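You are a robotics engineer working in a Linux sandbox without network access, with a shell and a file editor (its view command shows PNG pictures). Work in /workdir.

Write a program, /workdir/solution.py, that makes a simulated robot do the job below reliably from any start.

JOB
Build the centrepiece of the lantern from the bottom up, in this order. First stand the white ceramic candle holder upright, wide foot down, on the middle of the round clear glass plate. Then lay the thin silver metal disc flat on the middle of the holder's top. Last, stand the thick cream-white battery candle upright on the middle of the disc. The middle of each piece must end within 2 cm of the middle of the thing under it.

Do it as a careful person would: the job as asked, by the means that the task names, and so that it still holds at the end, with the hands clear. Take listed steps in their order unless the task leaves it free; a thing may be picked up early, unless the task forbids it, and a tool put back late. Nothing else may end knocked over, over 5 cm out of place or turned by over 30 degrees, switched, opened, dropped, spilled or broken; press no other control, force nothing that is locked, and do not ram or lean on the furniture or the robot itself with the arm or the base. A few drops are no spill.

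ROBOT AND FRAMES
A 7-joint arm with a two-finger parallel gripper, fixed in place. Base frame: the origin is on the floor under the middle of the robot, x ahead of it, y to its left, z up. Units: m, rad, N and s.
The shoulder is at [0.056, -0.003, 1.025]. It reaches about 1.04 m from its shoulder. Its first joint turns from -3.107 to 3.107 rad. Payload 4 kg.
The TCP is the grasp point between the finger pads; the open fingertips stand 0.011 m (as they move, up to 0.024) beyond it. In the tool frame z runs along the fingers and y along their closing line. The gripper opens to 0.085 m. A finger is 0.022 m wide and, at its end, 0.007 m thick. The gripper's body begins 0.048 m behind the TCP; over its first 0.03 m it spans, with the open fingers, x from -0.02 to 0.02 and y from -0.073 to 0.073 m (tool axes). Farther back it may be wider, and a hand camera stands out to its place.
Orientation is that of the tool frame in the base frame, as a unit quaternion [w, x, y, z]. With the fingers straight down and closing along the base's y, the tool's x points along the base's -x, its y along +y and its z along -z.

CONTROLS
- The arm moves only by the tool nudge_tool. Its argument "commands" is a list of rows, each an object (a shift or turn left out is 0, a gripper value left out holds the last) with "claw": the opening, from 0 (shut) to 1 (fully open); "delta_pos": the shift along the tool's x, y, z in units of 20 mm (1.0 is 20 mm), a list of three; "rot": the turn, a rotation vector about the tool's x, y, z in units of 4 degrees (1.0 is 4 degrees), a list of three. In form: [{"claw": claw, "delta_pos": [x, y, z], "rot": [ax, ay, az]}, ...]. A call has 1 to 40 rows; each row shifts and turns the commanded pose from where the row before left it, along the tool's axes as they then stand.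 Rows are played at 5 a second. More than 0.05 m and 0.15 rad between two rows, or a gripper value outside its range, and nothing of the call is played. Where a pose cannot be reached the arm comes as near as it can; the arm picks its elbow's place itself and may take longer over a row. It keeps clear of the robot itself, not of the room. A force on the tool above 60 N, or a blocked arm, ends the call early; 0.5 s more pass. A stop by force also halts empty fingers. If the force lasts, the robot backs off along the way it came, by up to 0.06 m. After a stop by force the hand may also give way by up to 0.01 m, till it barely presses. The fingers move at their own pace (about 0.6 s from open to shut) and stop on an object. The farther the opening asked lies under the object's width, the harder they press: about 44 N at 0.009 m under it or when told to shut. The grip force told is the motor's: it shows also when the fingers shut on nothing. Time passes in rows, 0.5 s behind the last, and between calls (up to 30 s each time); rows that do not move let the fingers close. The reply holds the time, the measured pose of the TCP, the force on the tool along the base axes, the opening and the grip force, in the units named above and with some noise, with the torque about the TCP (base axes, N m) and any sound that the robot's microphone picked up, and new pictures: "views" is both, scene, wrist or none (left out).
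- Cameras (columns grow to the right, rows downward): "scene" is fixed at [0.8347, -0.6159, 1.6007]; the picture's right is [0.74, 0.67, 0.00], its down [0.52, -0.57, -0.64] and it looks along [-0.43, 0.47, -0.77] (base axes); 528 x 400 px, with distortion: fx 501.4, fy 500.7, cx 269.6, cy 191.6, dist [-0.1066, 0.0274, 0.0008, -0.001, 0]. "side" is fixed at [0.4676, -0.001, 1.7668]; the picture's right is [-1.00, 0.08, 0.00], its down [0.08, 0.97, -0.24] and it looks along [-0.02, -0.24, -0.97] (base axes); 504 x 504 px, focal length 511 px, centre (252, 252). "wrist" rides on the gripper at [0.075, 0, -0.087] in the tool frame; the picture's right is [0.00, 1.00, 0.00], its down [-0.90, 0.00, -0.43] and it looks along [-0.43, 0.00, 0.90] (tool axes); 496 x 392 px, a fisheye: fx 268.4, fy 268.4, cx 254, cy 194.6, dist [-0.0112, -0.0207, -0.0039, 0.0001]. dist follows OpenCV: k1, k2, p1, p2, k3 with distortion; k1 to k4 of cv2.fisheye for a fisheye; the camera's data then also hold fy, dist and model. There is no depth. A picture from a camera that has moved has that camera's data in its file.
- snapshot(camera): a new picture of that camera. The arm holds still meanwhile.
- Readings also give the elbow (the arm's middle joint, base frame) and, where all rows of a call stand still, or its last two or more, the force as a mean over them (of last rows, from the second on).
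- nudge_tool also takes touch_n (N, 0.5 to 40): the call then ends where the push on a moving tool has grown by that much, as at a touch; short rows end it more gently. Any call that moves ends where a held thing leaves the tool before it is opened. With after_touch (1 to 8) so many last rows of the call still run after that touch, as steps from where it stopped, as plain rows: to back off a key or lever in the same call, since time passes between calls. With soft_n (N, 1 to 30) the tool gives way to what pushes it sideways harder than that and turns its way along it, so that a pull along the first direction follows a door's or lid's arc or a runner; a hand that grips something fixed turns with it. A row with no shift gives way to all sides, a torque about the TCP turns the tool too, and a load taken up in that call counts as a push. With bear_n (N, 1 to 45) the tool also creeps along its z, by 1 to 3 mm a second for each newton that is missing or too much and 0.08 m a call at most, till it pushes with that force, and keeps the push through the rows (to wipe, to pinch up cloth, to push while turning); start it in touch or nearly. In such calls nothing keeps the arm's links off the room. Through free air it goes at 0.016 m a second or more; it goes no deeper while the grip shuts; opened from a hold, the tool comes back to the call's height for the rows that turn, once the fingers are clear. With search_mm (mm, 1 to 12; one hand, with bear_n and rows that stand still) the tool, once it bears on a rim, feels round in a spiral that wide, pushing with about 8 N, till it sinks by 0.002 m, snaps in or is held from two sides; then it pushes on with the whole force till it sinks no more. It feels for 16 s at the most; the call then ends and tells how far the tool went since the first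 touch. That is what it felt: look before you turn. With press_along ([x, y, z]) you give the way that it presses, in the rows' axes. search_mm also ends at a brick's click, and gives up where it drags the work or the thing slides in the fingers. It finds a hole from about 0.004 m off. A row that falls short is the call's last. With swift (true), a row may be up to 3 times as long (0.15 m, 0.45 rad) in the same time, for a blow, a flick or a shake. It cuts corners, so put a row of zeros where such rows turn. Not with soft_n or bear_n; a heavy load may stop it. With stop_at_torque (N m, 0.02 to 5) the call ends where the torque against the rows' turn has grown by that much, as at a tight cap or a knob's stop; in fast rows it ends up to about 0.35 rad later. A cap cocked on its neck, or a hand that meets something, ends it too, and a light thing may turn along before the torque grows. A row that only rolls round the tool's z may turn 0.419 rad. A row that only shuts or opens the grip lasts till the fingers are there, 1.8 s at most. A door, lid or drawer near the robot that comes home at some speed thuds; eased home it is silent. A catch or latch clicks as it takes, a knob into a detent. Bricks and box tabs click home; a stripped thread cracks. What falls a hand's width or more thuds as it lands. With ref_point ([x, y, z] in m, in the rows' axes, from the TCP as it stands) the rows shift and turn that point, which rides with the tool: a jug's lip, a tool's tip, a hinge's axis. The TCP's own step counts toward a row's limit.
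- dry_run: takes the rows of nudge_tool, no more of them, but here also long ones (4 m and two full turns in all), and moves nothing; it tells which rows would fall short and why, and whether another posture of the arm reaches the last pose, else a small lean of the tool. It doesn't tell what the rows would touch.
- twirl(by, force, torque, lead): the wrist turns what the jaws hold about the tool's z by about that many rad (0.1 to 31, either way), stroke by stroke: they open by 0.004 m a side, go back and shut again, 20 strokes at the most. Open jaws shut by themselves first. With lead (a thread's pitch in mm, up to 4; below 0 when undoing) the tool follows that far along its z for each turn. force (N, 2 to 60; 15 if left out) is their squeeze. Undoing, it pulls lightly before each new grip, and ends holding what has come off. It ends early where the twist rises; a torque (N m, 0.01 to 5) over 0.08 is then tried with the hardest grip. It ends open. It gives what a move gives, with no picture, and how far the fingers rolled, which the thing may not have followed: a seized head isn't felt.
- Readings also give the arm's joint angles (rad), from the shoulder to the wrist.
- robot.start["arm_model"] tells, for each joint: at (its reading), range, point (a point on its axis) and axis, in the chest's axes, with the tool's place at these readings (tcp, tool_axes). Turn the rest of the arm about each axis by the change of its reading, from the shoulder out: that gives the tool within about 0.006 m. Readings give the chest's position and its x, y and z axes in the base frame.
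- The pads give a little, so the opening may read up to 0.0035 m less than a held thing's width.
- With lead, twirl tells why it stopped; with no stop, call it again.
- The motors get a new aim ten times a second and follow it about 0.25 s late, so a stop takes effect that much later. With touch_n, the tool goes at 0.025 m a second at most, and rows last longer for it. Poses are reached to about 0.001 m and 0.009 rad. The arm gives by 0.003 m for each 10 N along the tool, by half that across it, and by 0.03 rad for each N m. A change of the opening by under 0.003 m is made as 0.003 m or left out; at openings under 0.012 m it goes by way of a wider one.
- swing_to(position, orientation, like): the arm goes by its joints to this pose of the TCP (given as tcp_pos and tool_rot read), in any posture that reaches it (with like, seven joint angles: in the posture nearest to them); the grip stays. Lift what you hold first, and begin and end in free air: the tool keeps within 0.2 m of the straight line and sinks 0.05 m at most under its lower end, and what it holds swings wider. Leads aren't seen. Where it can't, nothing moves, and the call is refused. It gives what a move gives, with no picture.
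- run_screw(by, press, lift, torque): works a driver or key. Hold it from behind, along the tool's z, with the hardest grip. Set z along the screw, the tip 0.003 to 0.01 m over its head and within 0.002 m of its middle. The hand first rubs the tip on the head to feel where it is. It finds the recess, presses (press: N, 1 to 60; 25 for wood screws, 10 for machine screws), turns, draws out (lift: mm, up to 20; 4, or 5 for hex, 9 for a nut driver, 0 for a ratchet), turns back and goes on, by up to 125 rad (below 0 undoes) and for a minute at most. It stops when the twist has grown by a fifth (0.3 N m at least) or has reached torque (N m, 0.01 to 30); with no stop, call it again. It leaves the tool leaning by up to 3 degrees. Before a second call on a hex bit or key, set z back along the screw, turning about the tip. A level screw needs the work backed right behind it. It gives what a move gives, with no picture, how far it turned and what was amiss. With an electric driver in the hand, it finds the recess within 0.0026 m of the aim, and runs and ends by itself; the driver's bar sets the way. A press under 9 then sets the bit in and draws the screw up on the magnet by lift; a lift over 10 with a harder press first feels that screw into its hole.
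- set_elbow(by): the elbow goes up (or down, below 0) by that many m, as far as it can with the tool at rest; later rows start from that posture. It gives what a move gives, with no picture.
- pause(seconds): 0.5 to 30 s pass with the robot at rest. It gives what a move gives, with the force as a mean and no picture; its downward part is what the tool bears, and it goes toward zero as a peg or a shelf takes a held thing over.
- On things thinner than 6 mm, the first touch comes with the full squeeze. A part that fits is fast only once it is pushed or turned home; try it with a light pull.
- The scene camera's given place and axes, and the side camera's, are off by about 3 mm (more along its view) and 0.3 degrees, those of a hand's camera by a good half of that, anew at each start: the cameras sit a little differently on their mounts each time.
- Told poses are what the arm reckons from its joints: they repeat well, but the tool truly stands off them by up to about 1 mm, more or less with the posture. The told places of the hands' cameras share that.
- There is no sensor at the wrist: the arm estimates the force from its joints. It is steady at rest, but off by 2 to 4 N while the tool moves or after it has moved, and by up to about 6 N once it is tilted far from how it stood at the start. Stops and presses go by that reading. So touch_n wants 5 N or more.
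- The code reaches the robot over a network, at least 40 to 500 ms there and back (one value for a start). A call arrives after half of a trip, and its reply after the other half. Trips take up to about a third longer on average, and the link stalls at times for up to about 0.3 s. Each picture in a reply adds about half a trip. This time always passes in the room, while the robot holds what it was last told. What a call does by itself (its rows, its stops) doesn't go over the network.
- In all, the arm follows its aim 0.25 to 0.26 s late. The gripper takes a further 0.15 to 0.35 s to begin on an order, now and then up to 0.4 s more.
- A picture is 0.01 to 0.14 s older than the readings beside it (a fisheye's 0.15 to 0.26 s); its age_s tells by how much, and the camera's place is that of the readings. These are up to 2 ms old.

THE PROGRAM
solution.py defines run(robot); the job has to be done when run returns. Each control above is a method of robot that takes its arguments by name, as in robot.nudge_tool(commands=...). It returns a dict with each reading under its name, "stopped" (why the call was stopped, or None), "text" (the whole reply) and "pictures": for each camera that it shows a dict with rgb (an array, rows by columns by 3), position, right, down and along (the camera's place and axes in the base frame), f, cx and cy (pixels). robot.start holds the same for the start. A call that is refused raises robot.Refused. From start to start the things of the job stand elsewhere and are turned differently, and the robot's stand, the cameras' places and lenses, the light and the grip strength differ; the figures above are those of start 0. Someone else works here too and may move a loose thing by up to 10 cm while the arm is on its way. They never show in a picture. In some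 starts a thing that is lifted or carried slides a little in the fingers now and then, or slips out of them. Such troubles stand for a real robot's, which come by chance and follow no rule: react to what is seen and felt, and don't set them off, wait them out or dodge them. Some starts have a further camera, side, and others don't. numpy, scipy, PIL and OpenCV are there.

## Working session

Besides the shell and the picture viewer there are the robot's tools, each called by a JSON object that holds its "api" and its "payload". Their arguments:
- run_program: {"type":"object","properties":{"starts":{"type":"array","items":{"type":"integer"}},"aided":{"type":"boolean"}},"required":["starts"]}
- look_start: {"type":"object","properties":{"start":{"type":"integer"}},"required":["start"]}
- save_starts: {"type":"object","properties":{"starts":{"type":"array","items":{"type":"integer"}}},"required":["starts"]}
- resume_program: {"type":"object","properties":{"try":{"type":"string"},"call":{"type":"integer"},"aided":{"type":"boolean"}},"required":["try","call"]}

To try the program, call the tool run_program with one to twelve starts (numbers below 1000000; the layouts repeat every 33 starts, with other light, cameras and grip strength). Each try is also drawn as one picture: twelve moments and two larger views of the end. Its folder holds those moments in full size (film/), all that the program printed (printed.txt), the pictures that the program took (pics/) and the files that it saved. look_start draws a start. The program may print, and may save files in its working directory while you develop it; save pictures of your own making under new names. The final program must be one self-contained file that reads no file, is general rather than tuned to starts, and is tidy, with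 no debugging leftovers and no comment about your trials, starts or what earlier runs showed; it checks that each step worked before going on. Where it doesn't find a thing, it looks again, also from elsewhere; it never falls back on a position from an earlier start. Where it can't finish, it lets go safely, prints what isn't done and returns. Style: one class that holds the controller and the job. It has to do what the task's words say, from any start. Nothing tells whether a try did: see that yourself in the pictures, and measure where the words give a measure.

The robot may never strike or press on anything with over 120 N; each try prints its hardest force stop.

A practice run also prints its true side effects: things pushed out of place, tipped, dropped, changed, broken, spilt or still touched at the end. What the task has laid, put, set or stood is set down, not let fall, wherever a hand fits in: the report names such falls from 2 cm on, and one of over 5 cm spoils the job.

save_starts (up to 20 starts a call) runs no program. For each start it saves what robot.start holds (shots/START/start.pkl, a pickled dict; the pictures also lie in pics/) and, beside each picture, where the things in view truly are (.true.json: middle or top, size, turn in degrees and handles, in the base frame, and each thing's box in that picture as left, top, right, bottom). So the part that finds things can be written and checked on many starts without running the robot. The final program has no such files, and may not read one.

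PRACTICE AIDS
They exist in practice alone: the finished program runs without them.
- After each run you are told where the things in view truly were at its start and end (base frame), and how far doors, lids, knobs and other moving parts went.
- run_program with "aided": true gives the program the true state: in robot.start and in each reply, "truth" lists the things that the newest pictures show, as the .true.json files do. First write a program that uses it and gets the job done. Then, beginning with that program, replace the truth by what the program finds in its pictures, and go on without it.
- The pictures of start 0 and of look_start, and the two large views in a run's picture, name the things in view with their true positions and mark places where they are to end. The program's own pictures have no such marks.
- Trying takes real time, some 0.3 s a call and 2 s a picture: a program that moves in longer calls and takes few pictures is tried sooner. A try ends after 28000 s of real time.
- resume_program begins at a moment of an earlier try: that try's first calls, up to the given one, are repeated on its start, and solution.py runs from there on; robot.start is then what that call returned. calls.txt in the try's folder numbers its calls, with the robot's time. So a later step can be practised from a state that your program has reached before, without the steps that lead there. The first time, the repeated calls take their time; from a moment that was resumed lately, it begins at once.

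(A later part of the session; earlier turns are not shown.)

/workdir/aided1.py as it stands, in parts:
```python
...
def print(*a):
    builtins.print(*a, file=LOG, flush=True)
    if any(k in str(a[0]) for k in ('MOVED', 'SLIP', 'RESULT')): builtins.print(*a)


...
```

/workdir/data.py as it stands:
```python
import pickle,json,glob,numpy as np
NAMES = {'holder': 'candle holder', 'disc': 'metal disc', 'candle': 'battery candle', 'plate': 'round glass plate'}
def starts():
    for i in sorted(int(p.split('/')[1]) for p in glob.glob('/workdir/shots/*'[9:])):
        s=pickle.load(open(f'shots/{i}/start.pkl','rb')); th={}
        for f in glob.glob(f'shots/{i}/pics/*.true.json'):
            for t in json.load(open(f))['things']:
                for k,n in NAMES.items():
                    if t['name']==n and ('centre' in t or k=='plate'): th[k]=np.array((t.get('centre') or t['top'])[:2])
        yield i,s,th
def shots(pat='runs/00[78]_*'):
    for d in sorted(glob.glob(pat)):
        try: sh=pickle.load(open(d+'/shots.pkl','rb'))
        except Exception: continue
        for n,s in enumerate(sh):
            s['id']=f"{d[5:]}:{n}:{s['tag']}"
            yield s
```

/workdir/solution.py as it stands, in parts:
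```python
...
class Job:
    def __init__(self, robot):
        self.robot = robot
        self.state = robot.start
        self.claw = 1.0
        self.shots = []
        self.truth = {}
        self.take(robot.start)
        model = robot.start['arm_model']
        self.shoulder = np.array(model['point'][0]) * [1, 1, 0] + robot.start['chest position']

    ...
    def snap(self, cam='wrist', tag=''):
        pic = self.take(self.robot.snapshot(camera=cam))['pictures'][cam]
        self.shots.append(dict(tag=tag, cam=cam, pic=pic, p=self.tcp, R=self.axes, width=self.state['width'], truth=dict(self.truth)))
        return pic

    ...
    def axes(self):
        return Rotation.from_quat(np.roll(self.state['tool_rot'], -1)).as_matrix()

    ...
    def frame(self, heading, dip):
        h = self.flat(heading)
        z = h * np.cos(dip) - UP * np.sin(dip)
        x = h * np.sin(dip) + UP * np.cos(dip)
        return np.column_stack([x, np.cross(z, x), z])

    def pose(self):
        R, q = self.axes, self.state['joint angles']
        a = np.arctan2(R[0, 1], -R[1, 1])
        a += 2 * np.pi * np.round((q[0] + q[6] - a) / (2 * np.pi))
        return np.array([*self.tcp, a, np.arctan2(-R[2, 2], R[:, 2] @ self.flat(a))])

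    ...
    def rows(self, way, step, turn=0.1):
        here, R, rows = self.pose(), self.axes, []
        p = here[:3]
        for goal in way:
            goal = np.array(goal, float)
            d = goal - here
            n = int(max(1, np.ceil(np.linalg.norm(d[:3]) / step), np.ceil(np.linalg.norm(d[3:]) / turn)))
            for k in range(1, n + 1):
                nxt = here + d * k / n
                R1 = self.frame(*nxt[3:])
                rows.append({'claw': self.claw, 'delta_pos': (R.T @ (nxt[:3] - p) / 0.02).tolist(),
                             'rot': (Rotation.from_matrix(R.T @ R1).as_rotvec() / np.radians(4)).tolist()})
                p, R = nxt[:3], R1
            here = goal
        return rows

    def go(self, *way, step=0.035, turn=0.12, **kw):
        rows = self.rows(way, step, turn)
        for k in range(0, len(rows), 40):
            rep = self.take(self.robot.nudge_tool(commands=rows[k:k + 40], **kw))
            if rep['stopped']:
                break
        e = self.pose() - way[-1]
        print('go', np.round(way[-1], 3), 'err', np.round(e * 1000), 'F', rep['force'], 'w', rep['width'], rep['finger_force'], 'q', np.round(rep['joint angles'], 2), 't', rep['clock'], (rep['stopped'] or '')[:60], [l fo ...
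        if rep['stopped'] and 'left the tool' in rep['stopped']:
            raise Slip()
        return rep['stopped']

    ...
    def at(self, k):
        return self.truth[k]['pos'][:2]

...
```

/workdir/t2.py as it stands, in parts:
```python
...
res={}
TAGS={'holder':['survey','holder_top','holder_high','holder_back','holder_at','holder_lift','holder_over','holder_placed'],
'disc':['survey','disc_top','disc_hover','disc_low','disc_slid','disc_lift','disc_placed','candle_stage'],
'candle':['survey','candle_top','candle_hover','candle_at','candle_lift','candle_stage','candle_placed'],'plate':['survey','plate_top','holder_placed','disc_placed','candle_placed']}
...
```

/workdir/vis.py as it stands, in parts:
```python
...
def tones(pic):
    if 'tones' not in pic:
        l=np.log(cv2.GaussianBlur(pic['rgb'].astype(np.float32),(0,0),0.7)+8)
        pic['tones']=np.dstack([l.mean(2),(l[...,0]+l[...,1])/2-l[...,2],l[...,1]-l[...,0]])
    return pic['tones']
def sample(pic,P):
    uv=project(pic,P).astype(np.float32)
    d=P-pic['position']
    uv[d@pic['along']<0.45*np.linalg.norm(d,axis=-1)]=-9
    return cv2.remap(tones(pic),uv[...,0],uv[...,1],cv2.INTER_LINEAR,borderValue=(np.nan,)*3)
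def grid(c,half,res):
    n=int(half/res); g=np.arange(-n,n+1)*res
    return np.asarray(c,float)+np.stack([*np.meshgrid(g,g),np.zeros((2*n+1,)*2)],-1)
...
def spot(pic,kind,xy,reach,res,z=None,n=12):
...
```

View /workdir/v/a.png

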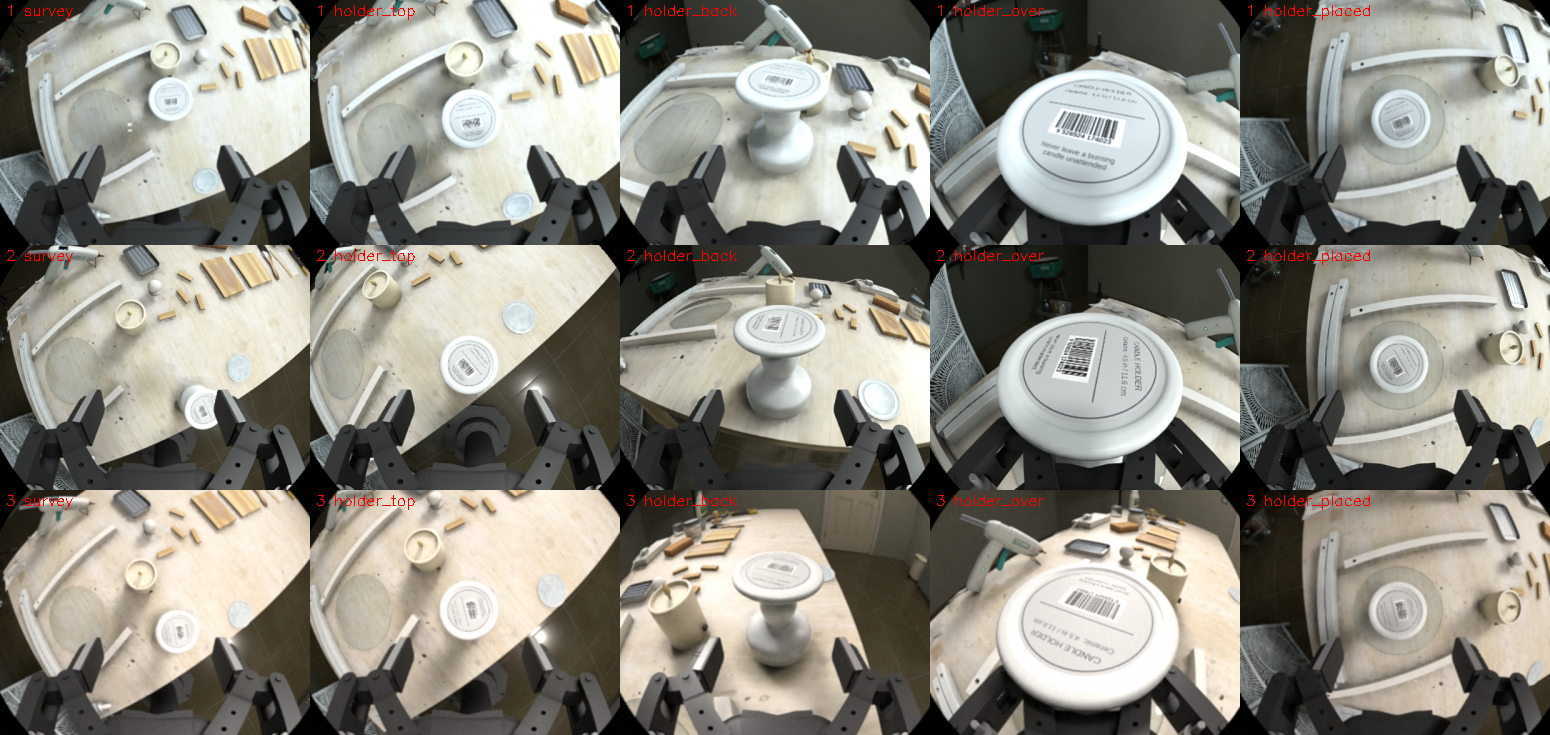

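View /workdir/v/b.png

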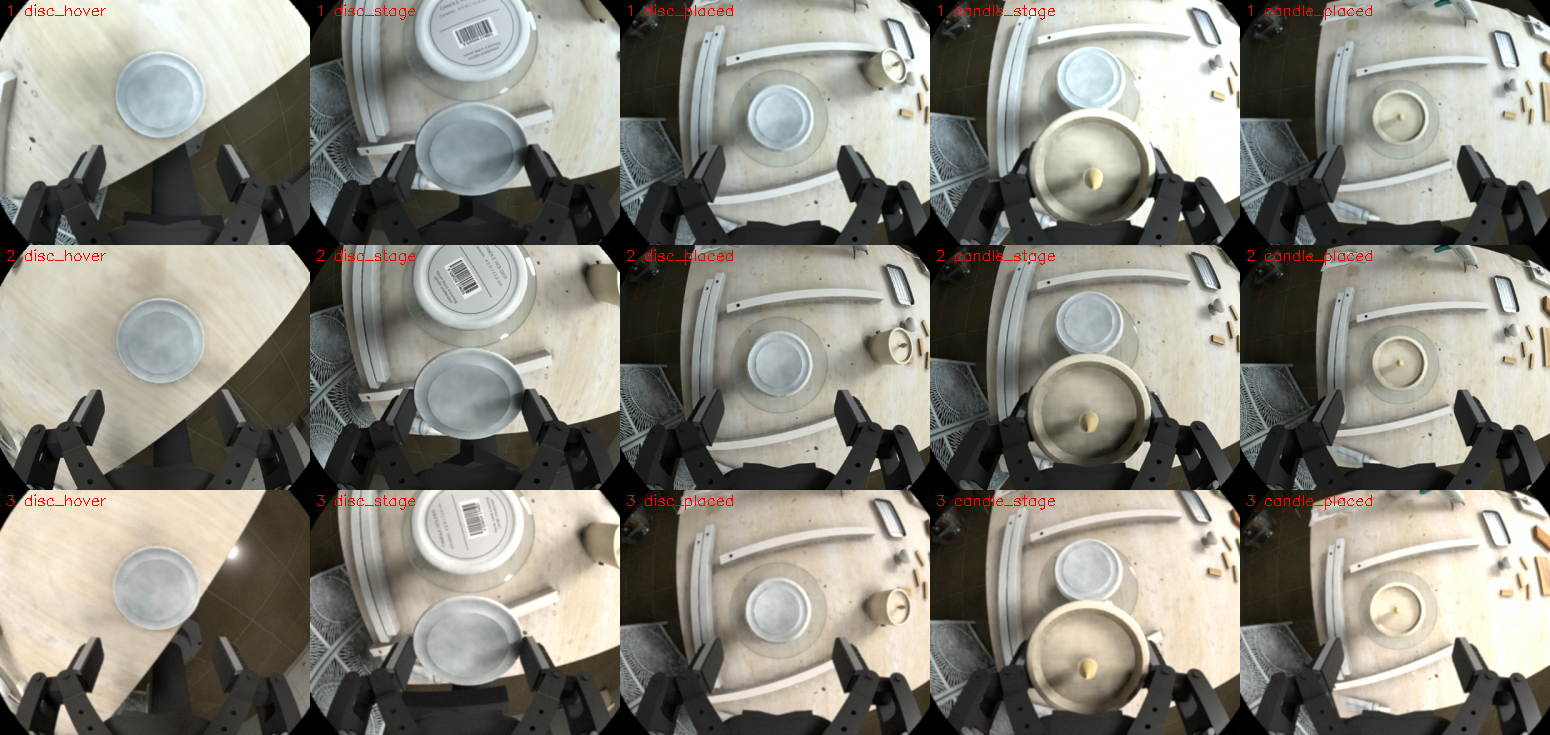

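View /workdir/v/c.png

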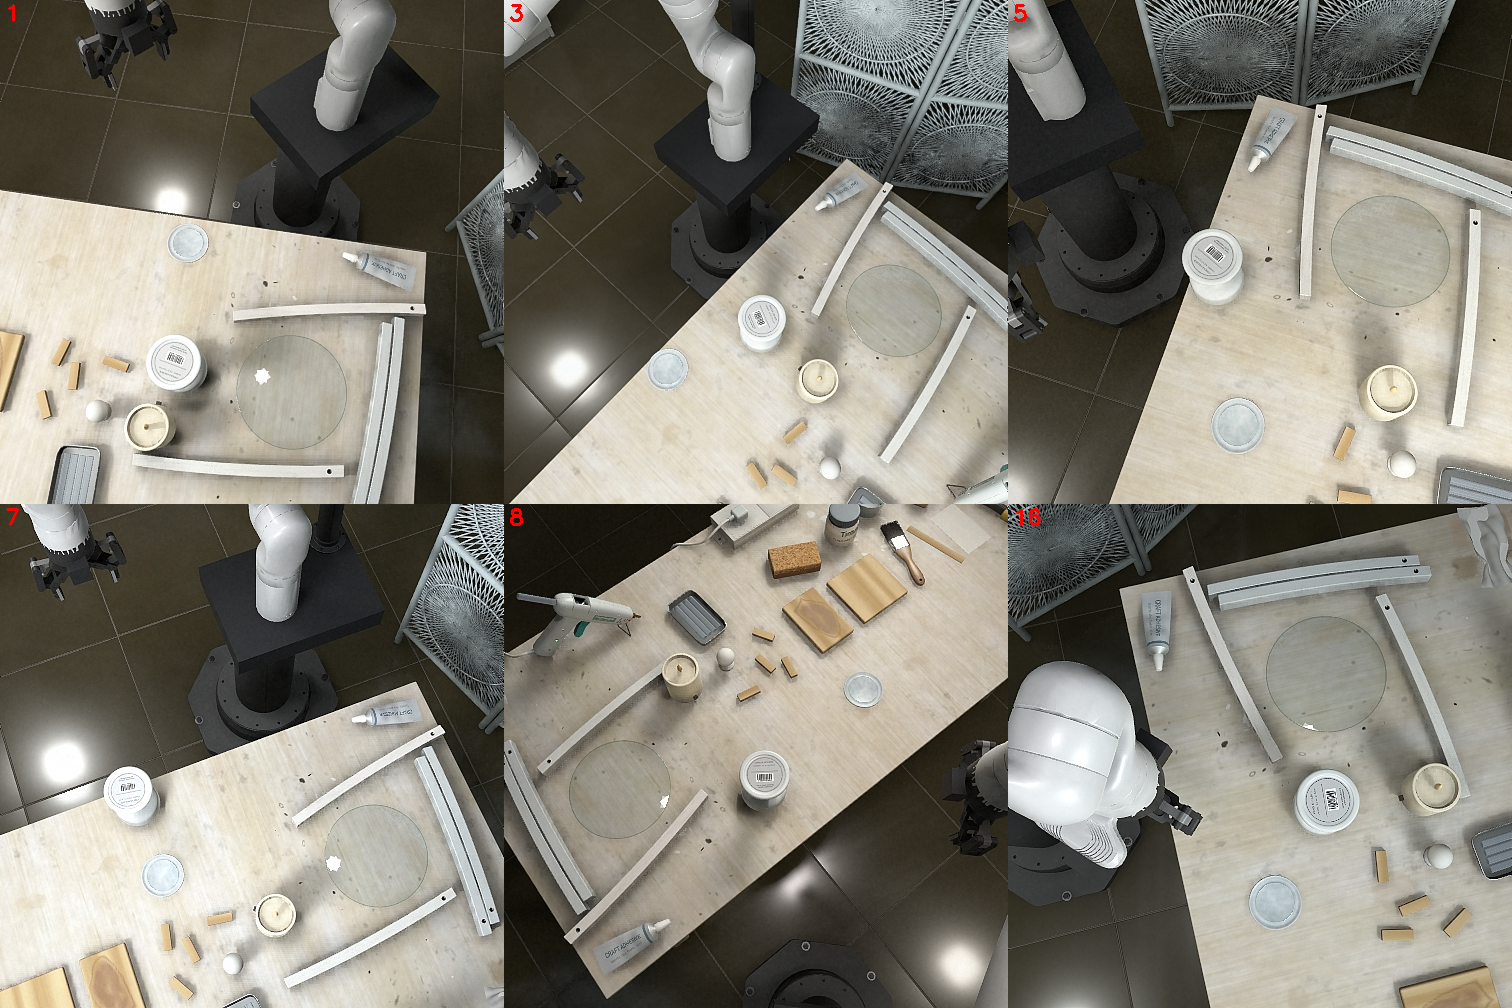

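```bash
cd /workdir; cat > t3.py <<'E'
from data import *; from vis import *
ims=[]
for s in shots('runs/00[789]_*'):
    if s['cam']!='wrist' or s['tag'] not in ('holder_placed','disc_top'): continue
    if not any(k in s['id'] for k in ('007_start0','007_start1','008_start3','008_start4','008_start6','008_start7','008_start8','008_start9')): continue
    if int(s['id'].split(':')[1])>20: continue
    pic=s['pic']; T=cv2.GaussianBlur(tones(pic),(0,0),1.2)
    lit=T[...,0]>np.percentile(T[...,0],90)-0.5
    ref=np.median(T[lit],0)
    d=T-ref
    c=np.maximum(np.hypot(d[...,1]/np.where(d[...,1]<0,0.06,0.12),d[...,2]/0.05),-d[...,0]/0.9)
    c=np.clip(2*c-1,0,1)
    a=pic['rgb'][:,:,::-1]; b=np.dstack([(c*255).astype(np.uint8)]*3)
    im=cv2.resize(np.hstack([a,b]),None,fx=.52,fy=.52,interpolation=cv2.INTER_AREA); cv2.putText(im,s['id'],(3,12),0,.4,(0,0,255)); ims.append(im)
ims=ims[:15]
while len(ims)%3: ims.append(ims[0]*0)
cv2.imwrite('v/a.png',np.vstack([np.hstack(ims[k:k+3]) for k in range(0,len(ims),3)]))
for s in shots('runs/00[789]_*'):
    if s['cam']!='wrist' or s['tag'] not in ('holder_placed','disc_placed'): continue
    h=s['truth']['holder']['pos']; d=s['truth']['disc']['pos']; pic=s['pic']
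    c=np.array([*h[:2],.883]); P=grid(c,.02,.001); L=sample(pic,P)[...,0]
    o=spot(pic,'disc',h[:2],.06,.001,z=.883)
    print(s['id'],'disc on' if d[2]>.85 else 'bare   ','dark %.2f'%(np.median(L)-np.percentile(L,5)),[(round(float(x[0]),2),round(float(x[2]),2)) for x in o[:2]])
E
python t3.py
```

```text
007_start0:11:holder_placed bare    dark 0.37 [(0.16, 0.76), (0.02, 0.24)]
007_start0:20:disc_placed bare    dark 0.34 [(0.16, 0.76), (0.0, 0.14)]
007_start0:29:disc_placed disc on dark 0.11 [(0.87, 0.87), (0.0, 0.15)]
007_start1:11:holder_placed bare    dark 0.34 [(0.15, 0.82), (0.03, 0.28)]
007_start1:20:disc_placed disc on dark 0.17 [(0.9, 0.91), (0.0, 0.13)]
008_start2:11:holder_placed bare    dark 0.38 [(0.17, 0.84), (0.0, 0.12)]
008_start2:20:disc_placed disc on dark 0.16 [(0.89, 0.89), (0.0, 0.14)]
008_start3:11:holder_placed bare    dark 0.27 [(0.17, 0.85), (0.0, 0.11)]
008_start3:20:disc_placed disc on dark 0.13 [(0.83, 0.83), (0.0, 0.14)]
008_start4:15:holder_placed bare    dark 0.31 [(0.14, 0.74), (0.01, 0.24)]
008_start4:24:disc_placed disc on dark 0.09 [(0.87, 0.88), (0.0, 0.13)]
008_start6:11:holder_placed bare    dark 0.27 [(0.18, 0.84), (0.0, 0.14)]
008_start6:20:disc_placed disc on dark 0.10 [(0.87, 0.88), (0.0, 0.17)]
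008_start7:11:holder_placed bare    dark 0.35 [(0.18, 0.77), (0.0, 0.11)]
008_start7:20:disc_placed bare    dark 0.36 [(0.17, 0.72), (0.0, 0.16)]
008_start7:29:disc_placed bare    dark 0.35 [(0.15, 0.71), (0.03, 0.26)]
008_start7:38:disc_placed bare    dark 0.34 [(0.13, 0.73), (0.05, 0.3)]
008_start8:11:holder_placed bare    dark 0.40 [(0.18, 0.84), (0.0, 0.16)]
008_start8:20:disc_placed bare    dark nan []
008_start8:31:disc_placed disc on dark 0.15 [(0.88, 0.88), (0.0, 0.17)]
008_start8:40:disc_placed bare    dark 0.76 [(0.03, 0.3), (0.02, 0.13)]
008_start9:11:holder_placed bare    dark 0.32 [(0.14, 0.78)]
008_start9:22:disc_placed disc on dark 0.14 [(0.85, 0.85), (0.0, 0.12)]
```

View /workdir/v/a.png

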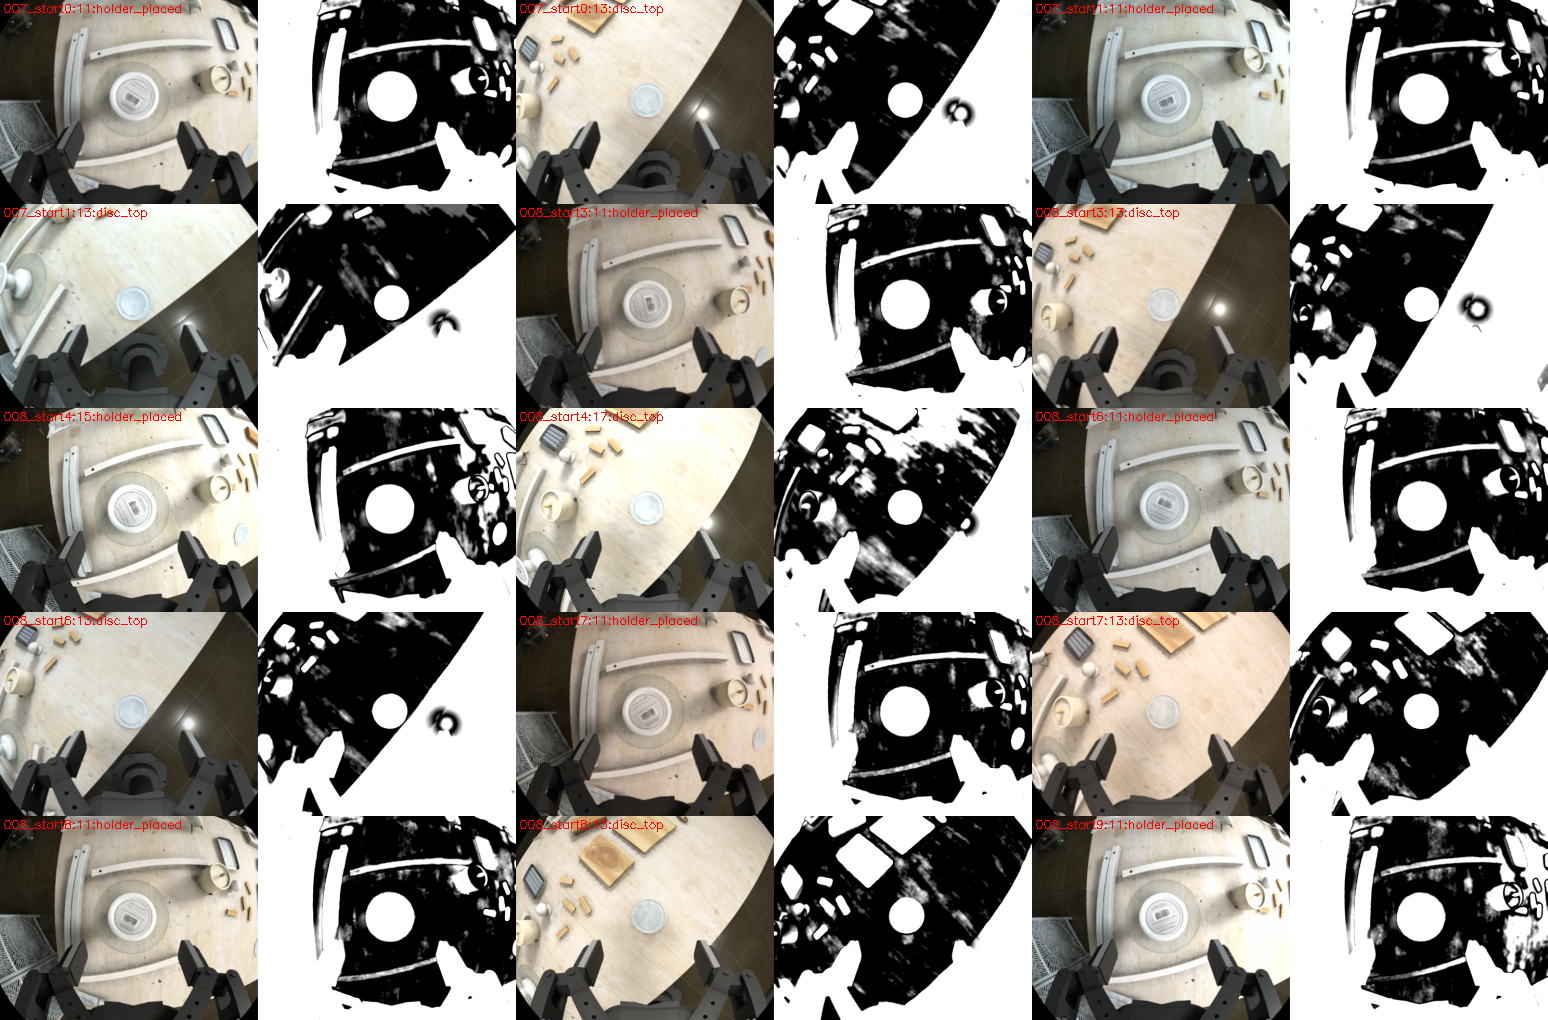

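```bash
cd /workdir; cat > t3.py <<'E'
from data import *; from vis import *
ims=[]
for s in shots('runs/00[789]_*'):
    if s['cam']!='wrist' or s['tag'] not in ('holder_placed','disc_top'): continue
    if not any(k in s['id'] for k in ('007_start0','007_start1','008_start3','008_start4','008_start6','008_start7','008_start8','008_start9')): continue
    if int(s['id'].split(':')[1])>20: continue
    pic=s['pic']; T=cv2.GaussianBlur(tones(pic),(0,0),0.7)
    light=T[...,0]
    lit=light>np.percentile(light,90)-0.5
    d=T-np.median(T[lit],0)
    g=np.sqrt(sum((x*x).sum(2) for x in np.gradient(T*np.float32([1,1.5,1.5]),axis=(0,1))))
    m=((g>max(0.016,3*np.median(g[lit])))|(d[...,0]<-0.9)|(d[...,1]>0.15)).astype(np.uint8)
    m=cv2.morphologyEx(m,cv2.MORPH_CLOSE,cv2.getStructuringElement(cv2.MORPH_ELLIPSE,(15,15)))
    n,lab,st,_=cv2.connectedComponentsWithStats(m)
    c=m*(st[:,4]>150)[lab]
    print(s['id'],np.median(g[lit]))
    a=pic['rgb'][:,:,::-1]; b=np.dstack([(c*255).astype(np.uint8)]*3)
    im=cv2.resize(np.hstack([a,b]),None,fx=.52,fy=.52,interpolation=cv2.INTER_AREA); cv2.putText(im,s['id'],(3,12),0,.4,(0,0,255)); ims.append(im)
ims=ims[:15]
while len(ims)%3: ims.append(ims[0]*0)
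cv2.imwrite('v/a.png',np.vstack([np.hstack(ims[k:k+3]) for k in range(0,len(ims),3)]))
E
python t3.py | tail -4
```

```text
008_start8:13:disc_top 0.010603394
008_start9:11:holder_placed 0.012649562
008_start9:13:disc_top 0.011644699
008_start9:15:disc_top 0.010645016
```

View /workdir/v/a.png

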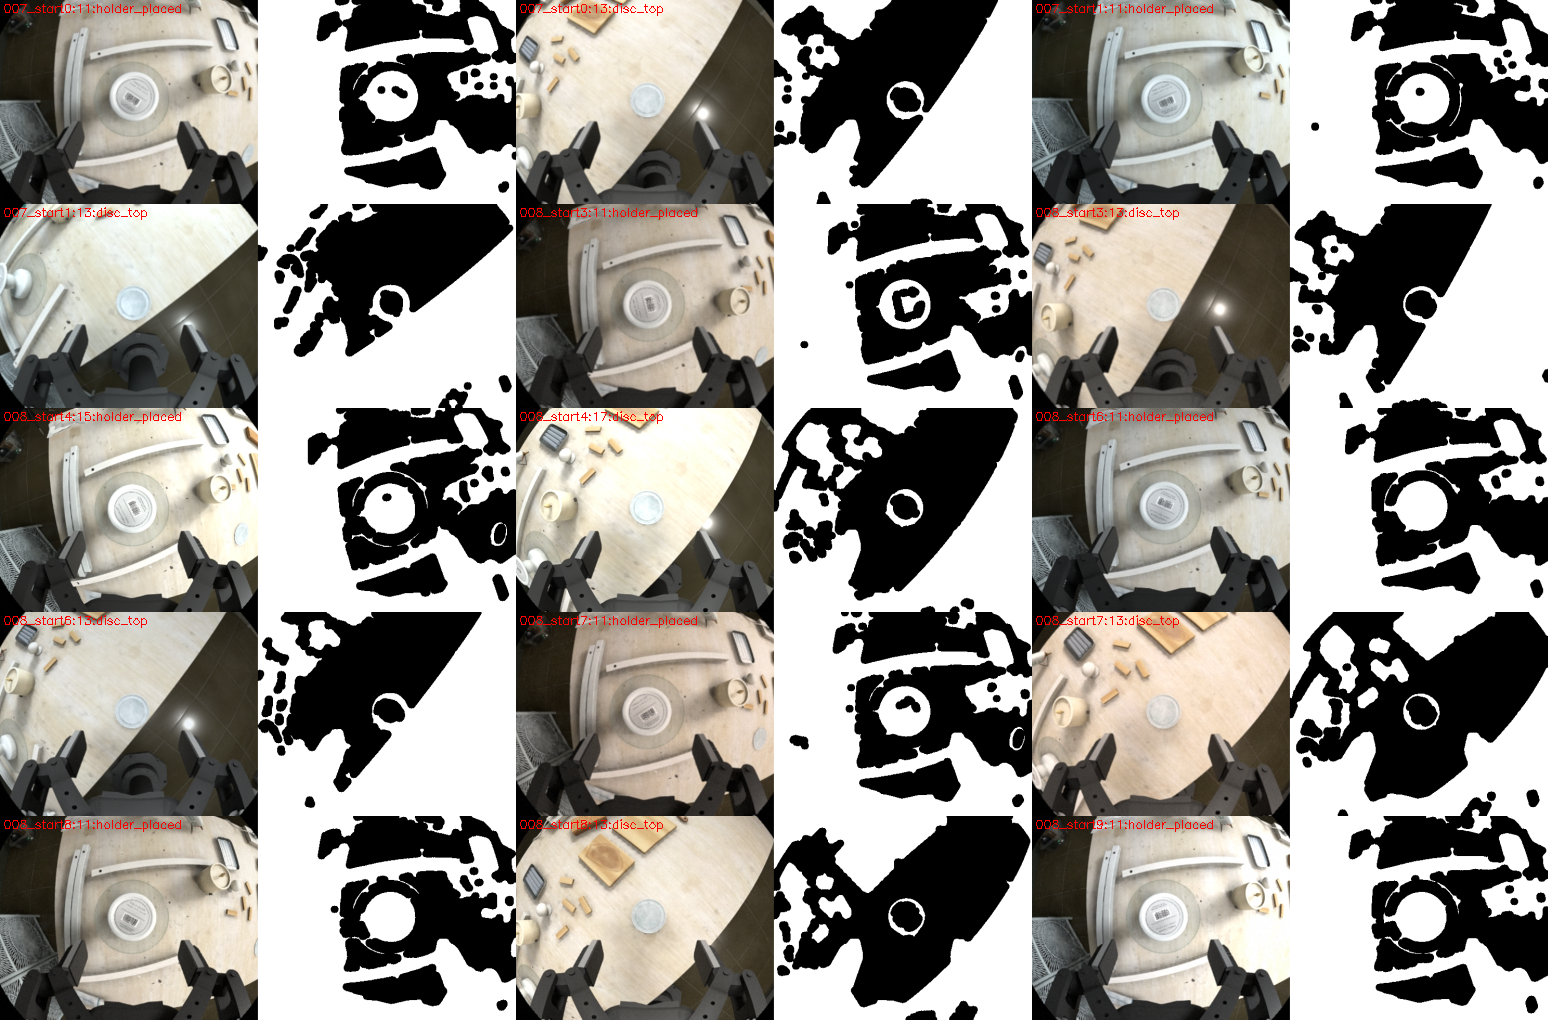

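```bash
cd /workdir; cat > core.py <<'E'
"""Builds the lantern's centrepiece: holder on the glass plate, disc on the holder, candle on the disc.

A pose is [x, y, z, heading, dip]: the fingers point along the heading, dipped below the level, with the hand camera
on top. A place is the middle of a piece's top.
"""
import cv2
import numpy as np
from scipy.spatial.transform import Rotation

TABLE = 0.76
TRAVEL = TABLE + 0.25
UP = np.array([0.0, 0.0, 1.0])
RISE = np.array([0.0, 0.0, 1.0, 0.0, 0.0])
DOWN = np.pi / 2
ANGLES = np.linspace(0, 2 * np.pi, 360, endpoint=False)
CIRCLE = np.column_stack([np.cos(ANGLES), np.sin(ANGLES), np.zeros(360)])

UPPER_ARM, FOREARM, HAND = 0.421, 0.314, 0.3095
OPEN = 0.0853
NARROW, NARROW_TIPS = 0.02, 0.023  # opening for pushing, and how far the tips then stand beyond the TCP
CAMERA, CAMERA_DIP = np.array([0.075, 0.0, -0.087]), np.radians(65)  # at this dip the camera looks straight down
# Fingers, hand, camera and wrist as balls [x, y, z, radius] in the tool frame.
HAND_BALLS = np.array(
    [[0, side * y, z, radius] for side in (-1, 1) for y, z, radius in
     ((0.047, 0.005, 0.013), (0.052, -0.02, 0.016), (0.056, -0.045, 0.02), (0.053, -0.07, 0.022), (0.02, -0.068, 0.022))]
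    + [[0, 0, -0.11, 0.042], [0.075, 0, -0.10, 0.03], [0.06, 0, -0.18, 0.045]]
    + [[0, 0, -z, 0.05] for z in (0.16, 0.21, 0.26, 0.31)])

# A piece is known by the circles on its top and by its tint (yellow, green) against the table around it.
RINGS = {'plate': (0.1,), 'holder': (0.0445, 0.031), 'disc': (0.0415,), 'candle': (0.036, 0.031)}
HEIGHT = {'plate': 0.004, 'holder': 0.115, 'disc': 0.003, 'candle': 0.08}
TINT = {'plate': (-0.018, 0.02), 'holder': (-0.093, 0.043), 'disc': (-0.128, 0.076), 'candle': (0.045, -0.005)}
TINT_SPREAD = {'plate': 0.025, 'holder': 0.04, 'disc': 0.04, 'candle': 0.045}
FLAME = 0.023

# Grips: the TCP's height over the piece's foot, the dip, the place in the tool frame from which the hand comes in,
# the opening asked for, and the piece's width there.
GRIP_HEIGHT = {'holder': 0.068, 'disc': 0.011, 'candle': 0.055}
GRIP_DIP = {'holder': np.radians(20), 'disc': DOWN, 'candle': np.radians(55)}
ENTRY = {'holder': (0, 0, -0.09), 'disc': (-0.028, 0, 0), 'candle': (0, 0, -0.09)}
SQUEEZE = {'holder': 0.0, 'disc': 0.078, 'candle': 0.062}
WIDTH = {'holder': 0.042, 'disc': 0.083, 'candle': 0.072}

UNDER = {'holder': 'plate', 'disc': 'holder', 'candle': 'disc'}
TOLERANCE = 0.011
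TRIES = {'holder': 6, 'disc': 16, 'candle': 6}


class Centrepiece:
    """The controller and the job. A step that goes wrong raises RuntimeError and is begun again from a new look."""

    def __init__(self, robot):
        self.robot = robot
        self.state = robot.start
        self.opening = OPEN
        self.shoulder = np.array(robot.start['arm_model']['point'][0]) * [1, 1, 0] + robot.start['chest position']
        self.first_bearing = self.bearing(self.pose())
        self.pictures = {camera: self.developed(picture) for camera, picture in robot.start['pictures'].items()}
        self.table_views = []
        self.places = {}
        self.taken_from = None
        self.set_down_gently = set()
        self.tries = dict.fromkeys(TRIES, 0)

    # ---------------------------------------------------------------- geometry

    @staticmethod
    def level(angle):
        return np.array([np.cos(angle), np.sin(angle), 0.0])

    @staticmethod
    def apart(a, b):
        return np.hypot(a[0] - b[0], a[1] - b[1])

    @staticmethod
    def at_height(point, z):
        return np.array([point[0], point[1], z, *point[3:]])

    def bearing(self, point):
        return np.arctan2(point[1] - self.shoulder[1], point[0] - self.shoulder[0])

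    def axes(self, pose):
        """The tool's x, y and z axes as columns."""
        ch, sh, cd, sd = np.cos(pose[3]), np.sin(pose[3]), np.cos(pose[4]), np.sin(pose[4])
        return np.array([[ch * sd, sh, ch * cd], [sh * sd, -ch, sh * cd], [cd, 0.0, -sd]])

    def shifted(self, pose, shift):
        """The pose shifted along the tool's own axes."""
        return pose + [*(self.axes(pose) @ shift), 0, 0]

    def pose(self):
        axes = Rotation.from_quat(np.roll(self.state['tool_rot'], -1)).as_matrix()
        joints = self.state['joint angles']
        heading = np.arctan2(axes[0, 1], -axes[1, 1])
        heading += 2 * np.pi * np.round((joints[0] + joints[6] - heading) / (2 * np.pi))
        dip = np.arctan2(-axes[2, 2], axes[:, 2] @ self.level(heading))
        return np.array([*self.state['tcp_pos'], heading, dip])

    def wrist(self, pose):
        """The middle of the wrist, from the shoulder."""
        return pose[:3] - HAND * self.axes(pose)[:, 2] - self.shoulder

    def posture(self, pose, bent_down):
        """Joint angles for a pose with the elbow up, and the wrist bent down or up."""
        wrist = self.wrist(pose)
        span = min(np.linalg.norm(wrist), UPPER_ARM + FOREARM - 0.001)
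        turn = np.arctan2(wrist[1], wrist[0])
        lean = (np.arctan2(np.hypot(wrist[0], wrist[1]), wrist[2])
                - np.arccos((UPPER_ARM ** 2 + span ** 2 - FOREARM ** 2) / (2 * UPPER_ARM * span)))
        elbow = np.arccos((span ** 2 - UPPER_ARM ** 2 - FOREARM ** 2) / (2 * UPPER_ARM * FOREARM))
        forearm = self.axes([0, 0, 0, turn, lean + elbow - DOWN])
        twist, bend, roll = Rotation.from_matrix(forearm.T @ self.axes(pose)).as_euler('ZYZ')
        if bent_down:
            twist, bend, roll = twist - np.copysign(np.pi, twist), -bend, roll - np.copysign(np.pi, roll)
        return [float(angle) for angle in (turn, lean, 0, elbow, -twist, -bend, -roll)]

    # ---------------------------------------------------------------- moving

    def rows(self, way, steps):
        """Rows that lead through the poses of a way, each leg in steps of the given length."""
        here, rows = self.pose(), []
        axes = Rotation.from_quat(np.roll(self.state['tool_rot'], -1)).as_matrix()
        for goal, step in zip(way, np.broadcast_to(steps, len(way))):
            count = int(max(np.linalg.norm((goal - here)[:3]) / step, np.linalg.norm((goal - here)[3:]) / 0.11)) + 1
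            for pose in np.linspace(here, goal, count + 1)[1:]:
                turn = Rotation.from_matrix(axes.T @ self.axes(pose)).as_rotvec()
                rows.append({'claw': self.opening / OPEN, 'delta_pos': (axes.T @ (pose - here)[:3] / 0.02).tolist(),
                             'rot': (turn / np.radians(4)).tolist()})
                here, axes = pose, self.axes(pose)
        return rows

    def play(self, rows, **options):
        """Plays the rows, and returns why they were stopped, or None."""
        for first in range(0, len(rows), 40):
            self.state = self.robot.nudge_tool(commands=rows[first:first + 40], **options)
            if self.state['stopped']:
                return self.state['stopped']
        return None

    def move(self, *way, steps=0.035, **options):
        stopped = self.play(self.rows(way, steps), **options)
        if stopped or np.linalg.norm((self.pose() - way[-1])[:3]) > 0.015:
            raise RuntimeError(stopped or 'the arm fell short')

    def swing(self, pose, bent_down):
        """Goes to a pose in free air and turns the wrist over on the way."""
        orientation = np.roll(Rotation.from_matrix(self.axes(pose)).as_quat(), 1).tolist()
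        for spare in (0.6, 0.75, None):
            try:
                self.state = self.robot.swing_to(position=pose[:3].tolist(), orientation=orientation,
                                                 like=self.posture(pose, bent_down))
                break
            except self.robot.Refused:
                if spare is None:
                    raise RuntimeError('the wrist cannot be turned over')
                bearing = self.bearing(self.pose())
                self.move(self.at_height([*(self.shoulder + spare * self.level(bearing)), bearing, self.pose()[4]],
                                         TRAVEL + 0.1))
        if self.state['stopped']:
            raise RuntimeError(self.state['stopped'])

    def travel(self, pose, bent_down=True):
        """Goes to a pose high over the table, from another such pose."""
        if (self.state['joint angles'][5] > 0) == bent_down:
            self.move(pose)
        else:
            self.swing(pose, bent_down)

    def grip(self, opening):
        self.opening = opening
        self.play([{'claw': opening / OPEN}])

    def holding(self):
        return self.state['width'] > self.opening + 0.0025

    def touch_down(self, goal, early):
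        """Lowers the tool until it bears on something, at the goal's height or at most `early` above it."""
        for again in (False, True, True, True):
            before = self.pose()[2]
            way = [self.at_height(goal, min(before, goal[2] + 0.004)), goal - 0.008 * RISE]
            stopped = self.play(self.rows(way, (0.004, 0.0012)), touch_n=6)
            if not stopped or 'as much as was asked' not in stopped:
                raise RuntimeError(stopped or 'nothing was felt under the hand')
            above = self.pose()[2] - goal[2]
            if above < 0.003 or (again and before - self.pose()[2] < 0.004):
                break
        if above > early:
            raise RuntimeError('something is in the way under the hand')

    def take(self, kind):
        self.grip(SQUEEZE[kind])
        if not self.holding() or abs(self.state['width'] - WIDTH[kind]) > 0.005:
            raise RuntimeError(f'the fingers missed the {kind}')
        self.taken_from = self.pose()
        self.set_down_gently.discard(kind)

    def put(self, kind, goal, early):
        """Sets the held piece down from over its goal; the fingers stay shut."""
        if self.holding():
            self.touch_down(goal, early)
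        if not self.holding():
            raise RuntimeError(f'the {kind} slipped out')
        self.taken_from = None
        self.set_down_gently.add(kind)

    def let_go(self):
        """Brings back what the hand still carries, opens it, backs out and rises clear of the table."""
        origin, self.taken_from = self.taken_from, None
        if origin is not None and self.holding():
            try:
                high = max(self.pose()[2], origin[2] + 0.14)
                self.move(self.at_height(self.pose(), high), self.at_height(origin, high), origin + 0.04 * RISE)
                self.touch_down(origin, 0.04)
            except RuntimeError as trouble:
                print(f'While bringing it back: {trouble}')
        if self.opening != NARROW:
            self.grip(OPEN)
        pose = self.pose()
        if pose[2] < TRAVEL - 0.01:
            back = self.shifted(pose, (0, 0, -0.09 if pose[4] < 1.2 else -0.025))
            self.play(self.rows([back, self.at_height(back, max(back[2], TRAVEL))], (0.012, 0.035)))
        if self.opening != OPEN:
            self.grip(OPEN)

    # ---------------------------------------------------------------- pictures

    @staticmethod
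    def developed(picture):
        """The picture with its tones: logarithmic brightness, yellowness and greenness."""
        red, green, blue = cv2.split(np.log(cv2.GaussianBlur(picture['rgb'].astype(np.float32), (0, 0), 0.7) + 8))
        return dict(picture, tones=cv2.merge([(red + green + blue) / 3, (red + green) / 2 - blue, green - red]))

    def look(self, camera='wrist'):
        self.pictures[camera] = self.developed(self.robot.snapshot(camera=camera)['pictures'][camera])
        return self.pictures[camera]

    @staticmethod
    def sample(picture, points, layer='tones'):
        """A layer of the picture at a two-dimensional array of points in space; NaN where they are out of view."""
        rays = points - picture['position']
        x, y, z = (rays @ picture[axis] for axis in ('right', 'down', 'along'))
        in_view = z > 0.5 * np.hypot(x, y)
        x, y = (np.where(in_view, side, 0) / np.where(in_view, z, 1) for side in (x, y))
        r2, k = x * x + y * y + 1e-12, picture.get('dist')
        if picture.get('model') == 'fisheye':
            angle = np.arctan(np.sqrt(r2))
            gain = angle * np.polyval([*k[::-1], 1], angle ** 2) / np.sqrt(r2)
            x, y = x * gain, y * gain
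        elif k is not None:
            in_view &= r2 < 1
            gain = np.polyval([k[4], k[1], k[0], 1], r2)
            x, y = (x * gain + 2 * k[2] * x * y + k[3] * (r2 + 2 * x * x),
                    y * gain + 2 * k[3] * x * y + k[2] * (r2 + 2 * y * y))
        column = np.where(in_view, picture['f'] * x + picture['cx'], -9).astype(np.float32)
        row = (picture.get('fy', picture['f']) * y + picture['cy']).astype(np.float32)
        return cv2.remap(picture[layer], column, row, cv2.INTER_LINEAR, borderValue=(np.nan,) * 3)

    def circles(self, picture, kind, near, reach):
        """Where edges in the level plane through `near` line up with the piece's circles: [(score, place)], best first."""
        cell = max(0.0008, 1.1 * np.linalg.norm(near - picture['position']) / picture['f'])
        size = int(RINGS[kind][0] / cell) + 2
        count = int(reach / cell) + size + 2
        line = np.arange(-count, count + 1) * cell
        offsets = np.dstack([*np.meshgrid(line, line), np.zeros((len(line), len(line)))])
        plane = cv2.GaussianBlur(self.sample(picture, near + offsets) * np.float32([1, 1.5, 1.5]), (0, 0), 0.8)
        dy, dx = np.gradient(plane, axis=(0, 1))
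        strength = (dx * dx + dy * dy).sum(2)
        if np.isnan(strength).all():
            return []
        strength += 3 * np.nanpercentile(strength, 35) + 1e-7
        score = 0
        for edges, wave in ((dx * dx - dy * dy, np.cos), (2 * dx * dy, np.sin)):
            kernel = np.zeros((2 * size + 1, 2 * size + 1), np.float32)
            for radius in RINGS[kind]:
                columns, rows = np.round(CIRCLE[:, :2].T * radius / cell).astype(int) + size
                np.add.at(kernel, (rows, columns), wave(2 * ANGLES) / (len(ANGLES) * len(RINGS[kind])))
            score += cv2.filter2D(np.nan_to_num(edges.sum(2) / strength), -1, kernel, borderType=cv2.BORDER_CONSTANT)
        score[np.linalg.norm(offsets, axis=2) > reach] = 0
        window = np.ones((2 * int(0.012 / cell) + 1,) * 2, np.uint8)
        peaks = (score == cv2.dilate(score, window)) & (score > 0.1)
        return sorted(zip(score[peaks], near + offsets[peaks]), key=lambda peak: -peak[0])[:25]

    def colour_match(self, picture, kind, place):
        """How well the colour at a place fits the piece, from 0 to 1."""
        radius = RINGS[kind][0]
        band = np.linspace(0.75 if kind == 'plate' else 0.4, 0.92, 6) * radius
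        inside, around = (self.sample(picture, place + radii[:, None, None] * CIRCLE[::6]).reshape(-1, 3)
                          for radii in (band, radius + np.linspace(0.008, 0.045, 6)))
        inside = inside[np.isfinite(inside[:, 0])]
        if len(inside) < 150:
            return 0.0
        inside = np.median(inside, axis=0)
        around = around[around[:, 0] > inside[0] - 0.6]
        if len(around) < 40 or inside[0] < 4.3:
            return 0.0
        brighter, *tint = inside - np.median(around, axis=0)
        return 1 / (1 + (self.apart(tint, TINT[kind]) / TINT_SPREAD[kind]) ** 4 + (max(0, abs(brighter) - 0.15) / 0.2) ** 2)

    def candidates(self, picture, kind, near, reach):
        """[(score, place)] by circles and colour together, best first."""
        found = [(score * self.colour_match(picture, kind, place), place)
                 for score, place in self.circles(picture, kind, near, reach)]
        return sorted(found, key=lambda candidate: -candidate[0])

    def locate(self, picture, kind, near, reach):
        """The piece's place in a close picture, or None."""
        found = self.candidates(picture, kind, near, reach)
        return found[0][1] if found and found[0][0] > 0.42 else None

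    def confirm(self, kind, reach):
        """Looks whether the piece is still where it was last seen, and returns its place."""
        found = self.circles(self.look(), kind, self.places[kind], reach + 0.004)
        if not found or found[0][0] < 0.3 or self.apart(found[0][1], self.places[kind]) > reach:
            raise RuntimeError(f'the {kind} is not where it was')
        return found[0][1]

    @staticmethod
    def clutter_layer(picture):
        """1 where a picture from above shows anything but bare table: edges, and dark or strongly coloured patches."""
        tones = cv2.GaussianBlur(picture['tones'], (0, 0), 0.7)
        lit = tones[..., 0] > np.percentile(tones[..., 0], 90) - 0.5
        brighter, yellower, _ = cv2.split(tones - np.median(tones[lit], axis=0))
        slope = np.linalg.norm(np.gradient(tones * [1, 1.5, 1.5], axis=(0, 1)), axis=(0, 3))
        marked = np.uint8((slope > max(0.016, 3 * np.median(slope[lit]))) | (brighter < -0.9) | (yellower > 0.15))
        marked = cv2.morphologyEx(marked, cv2.MORPH_CLOSE, cv2.getStructuringElement(cv2.MORPH_ELLIPSE, (15, 15)))
        _, labels, blobs, _ = cv2.connectedComponentsWithStats(marked)
        return np.float32(marked * (blobs[:, cv2.CC_STAT_AREA] > 150)[labels])

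    def clutter(self, points, own):
        """The share of these points that no view of this attempt shows as bare table, the piece `own` aside."""
        points = points.reshape(1, -1, 3) * [1, 1, 0] + TABLE * UP
        taken = np.min([np.nan_to_num(self.sample(view, points, 'clutter'), nan=1) for view in self.table_views], axis=0)
        return np.mean(taken * (np.linalg.norm((points - self.places[own])[..., :2], axis=2) > 0.049))

    # ---------------------------------------------------------------- searching

    def look_over(self, place, height=0.37):
        """A picture from that height over the table, as nearly from straight above the place as the arm reaches."""
        heading, poses = self.bearing(place), []
        for lean in np.radians([0, 8, -8, 16, -16, 24, -24, 32, 40]):
            eye = self.at_height(place, TABLE + height) - (TABLE + height - place[2]) * np.tan(lean) * self.level(heading)
            poses.append(self.shifted(np.array([*eye, heading, CAMERA_DIP - lean]), -CAMERA))
        self.travel(min(poses, key=self.reach_cost))
        picture = self.look()
        self.table_views.append(dict(picture, clutter=self.clutter_layer(picture)))
        return picture

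    def sightings(self, kind, pictures):
        """The likeliest places of a piece standing on the table, by the votes of several pictures."""
        found = []
        for picture in pictures:
            depth = (TABLE + HEIGHT[kind] - picture['position'][2]) / picture['along'][2]
            found += self.candidates(picture, kind, picture['position'] + depth * picture['along'], 0.7 * depth + 0.1)
        places = []
        votes = [(score + sum(other for other, spot in found if self.apart(place, spot) < 0.025), place)
                 for score, place in found]
        for vote, place in sorted(votes, key=lambda entry: -entry[0]):
            if vote > 0.4 and 0.28 < self.apart(place, self.shoulder) < 1 and all(self.apart(place, p) > 0.08 for p in places):
                places.append(place)
        return places[:3]

    def guesses(self, kind):
        """Places to try: the last known one, then what the latest pictures, new ones and a sweep of the hand show."""
        if kind in self.places:
            yield self.at_height(self.places[kind], TABLE + HEIGHT[kind])
        else:
            yield from self.sightings(kind, self.pictures.values())[:2]
        yield from self.sightings(kind, [self.look(camera) for camera in self.pictures])
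        last_bearing = self.bearing(self.places['plate']) if 'plate' in self.places else self.first_bearing / 4
        for bearing in np.linspace(last_bearing, self.first_bearing, 3):
            for distance in (0.7, 0.5):
                spot = self.at_height(self.shoulder + distance * self.level(bearing), TABLE)
                yield from self.sightings(kind, [self.look_over(spot, 0.45)])

    def find(self, kind, height=0.37):
        """The place of a piece that stands on the table or the plate, measured from above it."""
        for place in self.guesses(kind):
            for _ in range(4):
                seen = self.locate(self.look_over(place, height), kind, place, 0.2)
                if seen is None:
                    break
                if self.apart(seen, place) < 0.025:
                    self.places[kind] = seen
                    return seen
                place = seen
        raise LookupError(f'the {kind} is nowhere to be seen')

    # ---------------------------------------------------------------- planning

    def obstacles(self, own):
        """The tall pieces other than `own`, as (place, radius, height of the top)."""
        return [(self.places[kind], RINGS[kind][0], self.places[kind][2] + extra)
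                for kind, extra in (('holder', 0.004), ('candle', FLAME)) if kind != own and kind in self.places]

    def reach_cost(self, pose):
        wrist = self.wrist(pose)
        span = np.linalg.norm(wrist)
        beyond = span > 0.72 or span < 0.27 or np.hypot(wrist[0], wrist[1]) < 0.24
        return 10 * max(0, 0.36 - span, span - 0.66) + 100 * beyond

    def way_cost(self, way, own, carried=False):
        """Grows as the way strains the arm or brings the hand, or the piece it carries, near a tall piece."""
        gap, strain = 1.0, 0.0
        for a, b in zip(way, way[1:]):
            for pose in np.linspace(a, b, int(np.linalg.norm((b - a) * [1, 1, 1, 0.2, 0.2]) / 0.03) + 2):
                strain = max(strain, self.reach_cost(pose))
                balls = pose[:3] + HAND_BALLS[:, :3] @ self.axes(pose).T
                for place, radius, top in self.obstacles(own):
                    beside = np.linalg.norm((balls - place)[:, :2], axis=1) - radius
                    over = balls[:, 2] - top
                    gap = min(gap, np.min(np.where(over > 0, np.hypot(np.maximum(beside, 0), over), beside) - HAND_BALLS[:, 3]))
                    if carried and pose[2] - GRIP_HEIGHT[own] < top + 0.005:
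                        gap = min(gap, self.apart(pose, place) - radius - RINGS[own][0])
        return strain + 40 * max(0, 0.04 - gap) + 100 * (gap < 0.008)

    def approach(self, kind, grip):
        entry = self.shifted(grip, ENTRY[kind])
        return [self.at_height(entry, max(entry[2], TRAVEL - 0.02)), entry, grip]

    def grips(self, kind, place, most):
        """[(cost, pose)] for holding a piece whose top is at the place, turned by up to `most` degrees; best first."""
        liked = (0, 0.5, -0.5)[(self.tries[kind] - 1) % 3]
        foot, options = place[2] - HEIGHT[kind], []
        for turn in np.radians(np.arange(-most, most + 1, 10)):
            grip = np.array([*place[:2], foot + GRIP_HEIGHT[kind], self.bearing(place) + turn, GRIP_DIP[kind]])
            cost = self.way_cost(self.approach(kind, grip), kind) + 0.3 * abs(turn - liked)
            if kind != 'holder' and foot < TABLE + 0.02:
                ahead, left = self.level(grip[3]), self.level(grip[3] + DOWN)
                prints = [place + x * ahead + side * y * left for x in np.linspace(-0.045, 0.015, 7)
                          for y in (0.05, 0.058, 0.066) for side in (-1, 1)]
                cost += (15 if kind == 'disc' else 1) * self.clutter(np.array(prints), kind)
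            options.append((cost, grip))
        return sorted(options, key=lambda option: option[0])

    def routes(self, start, end):
        """The straight way between two poses, and ways that bow out to either side."""
        along = end - start
        aside = np.array([-along[1], along[0], 0, 0, 0]) / (self.apart(start, end) + 1e-9)
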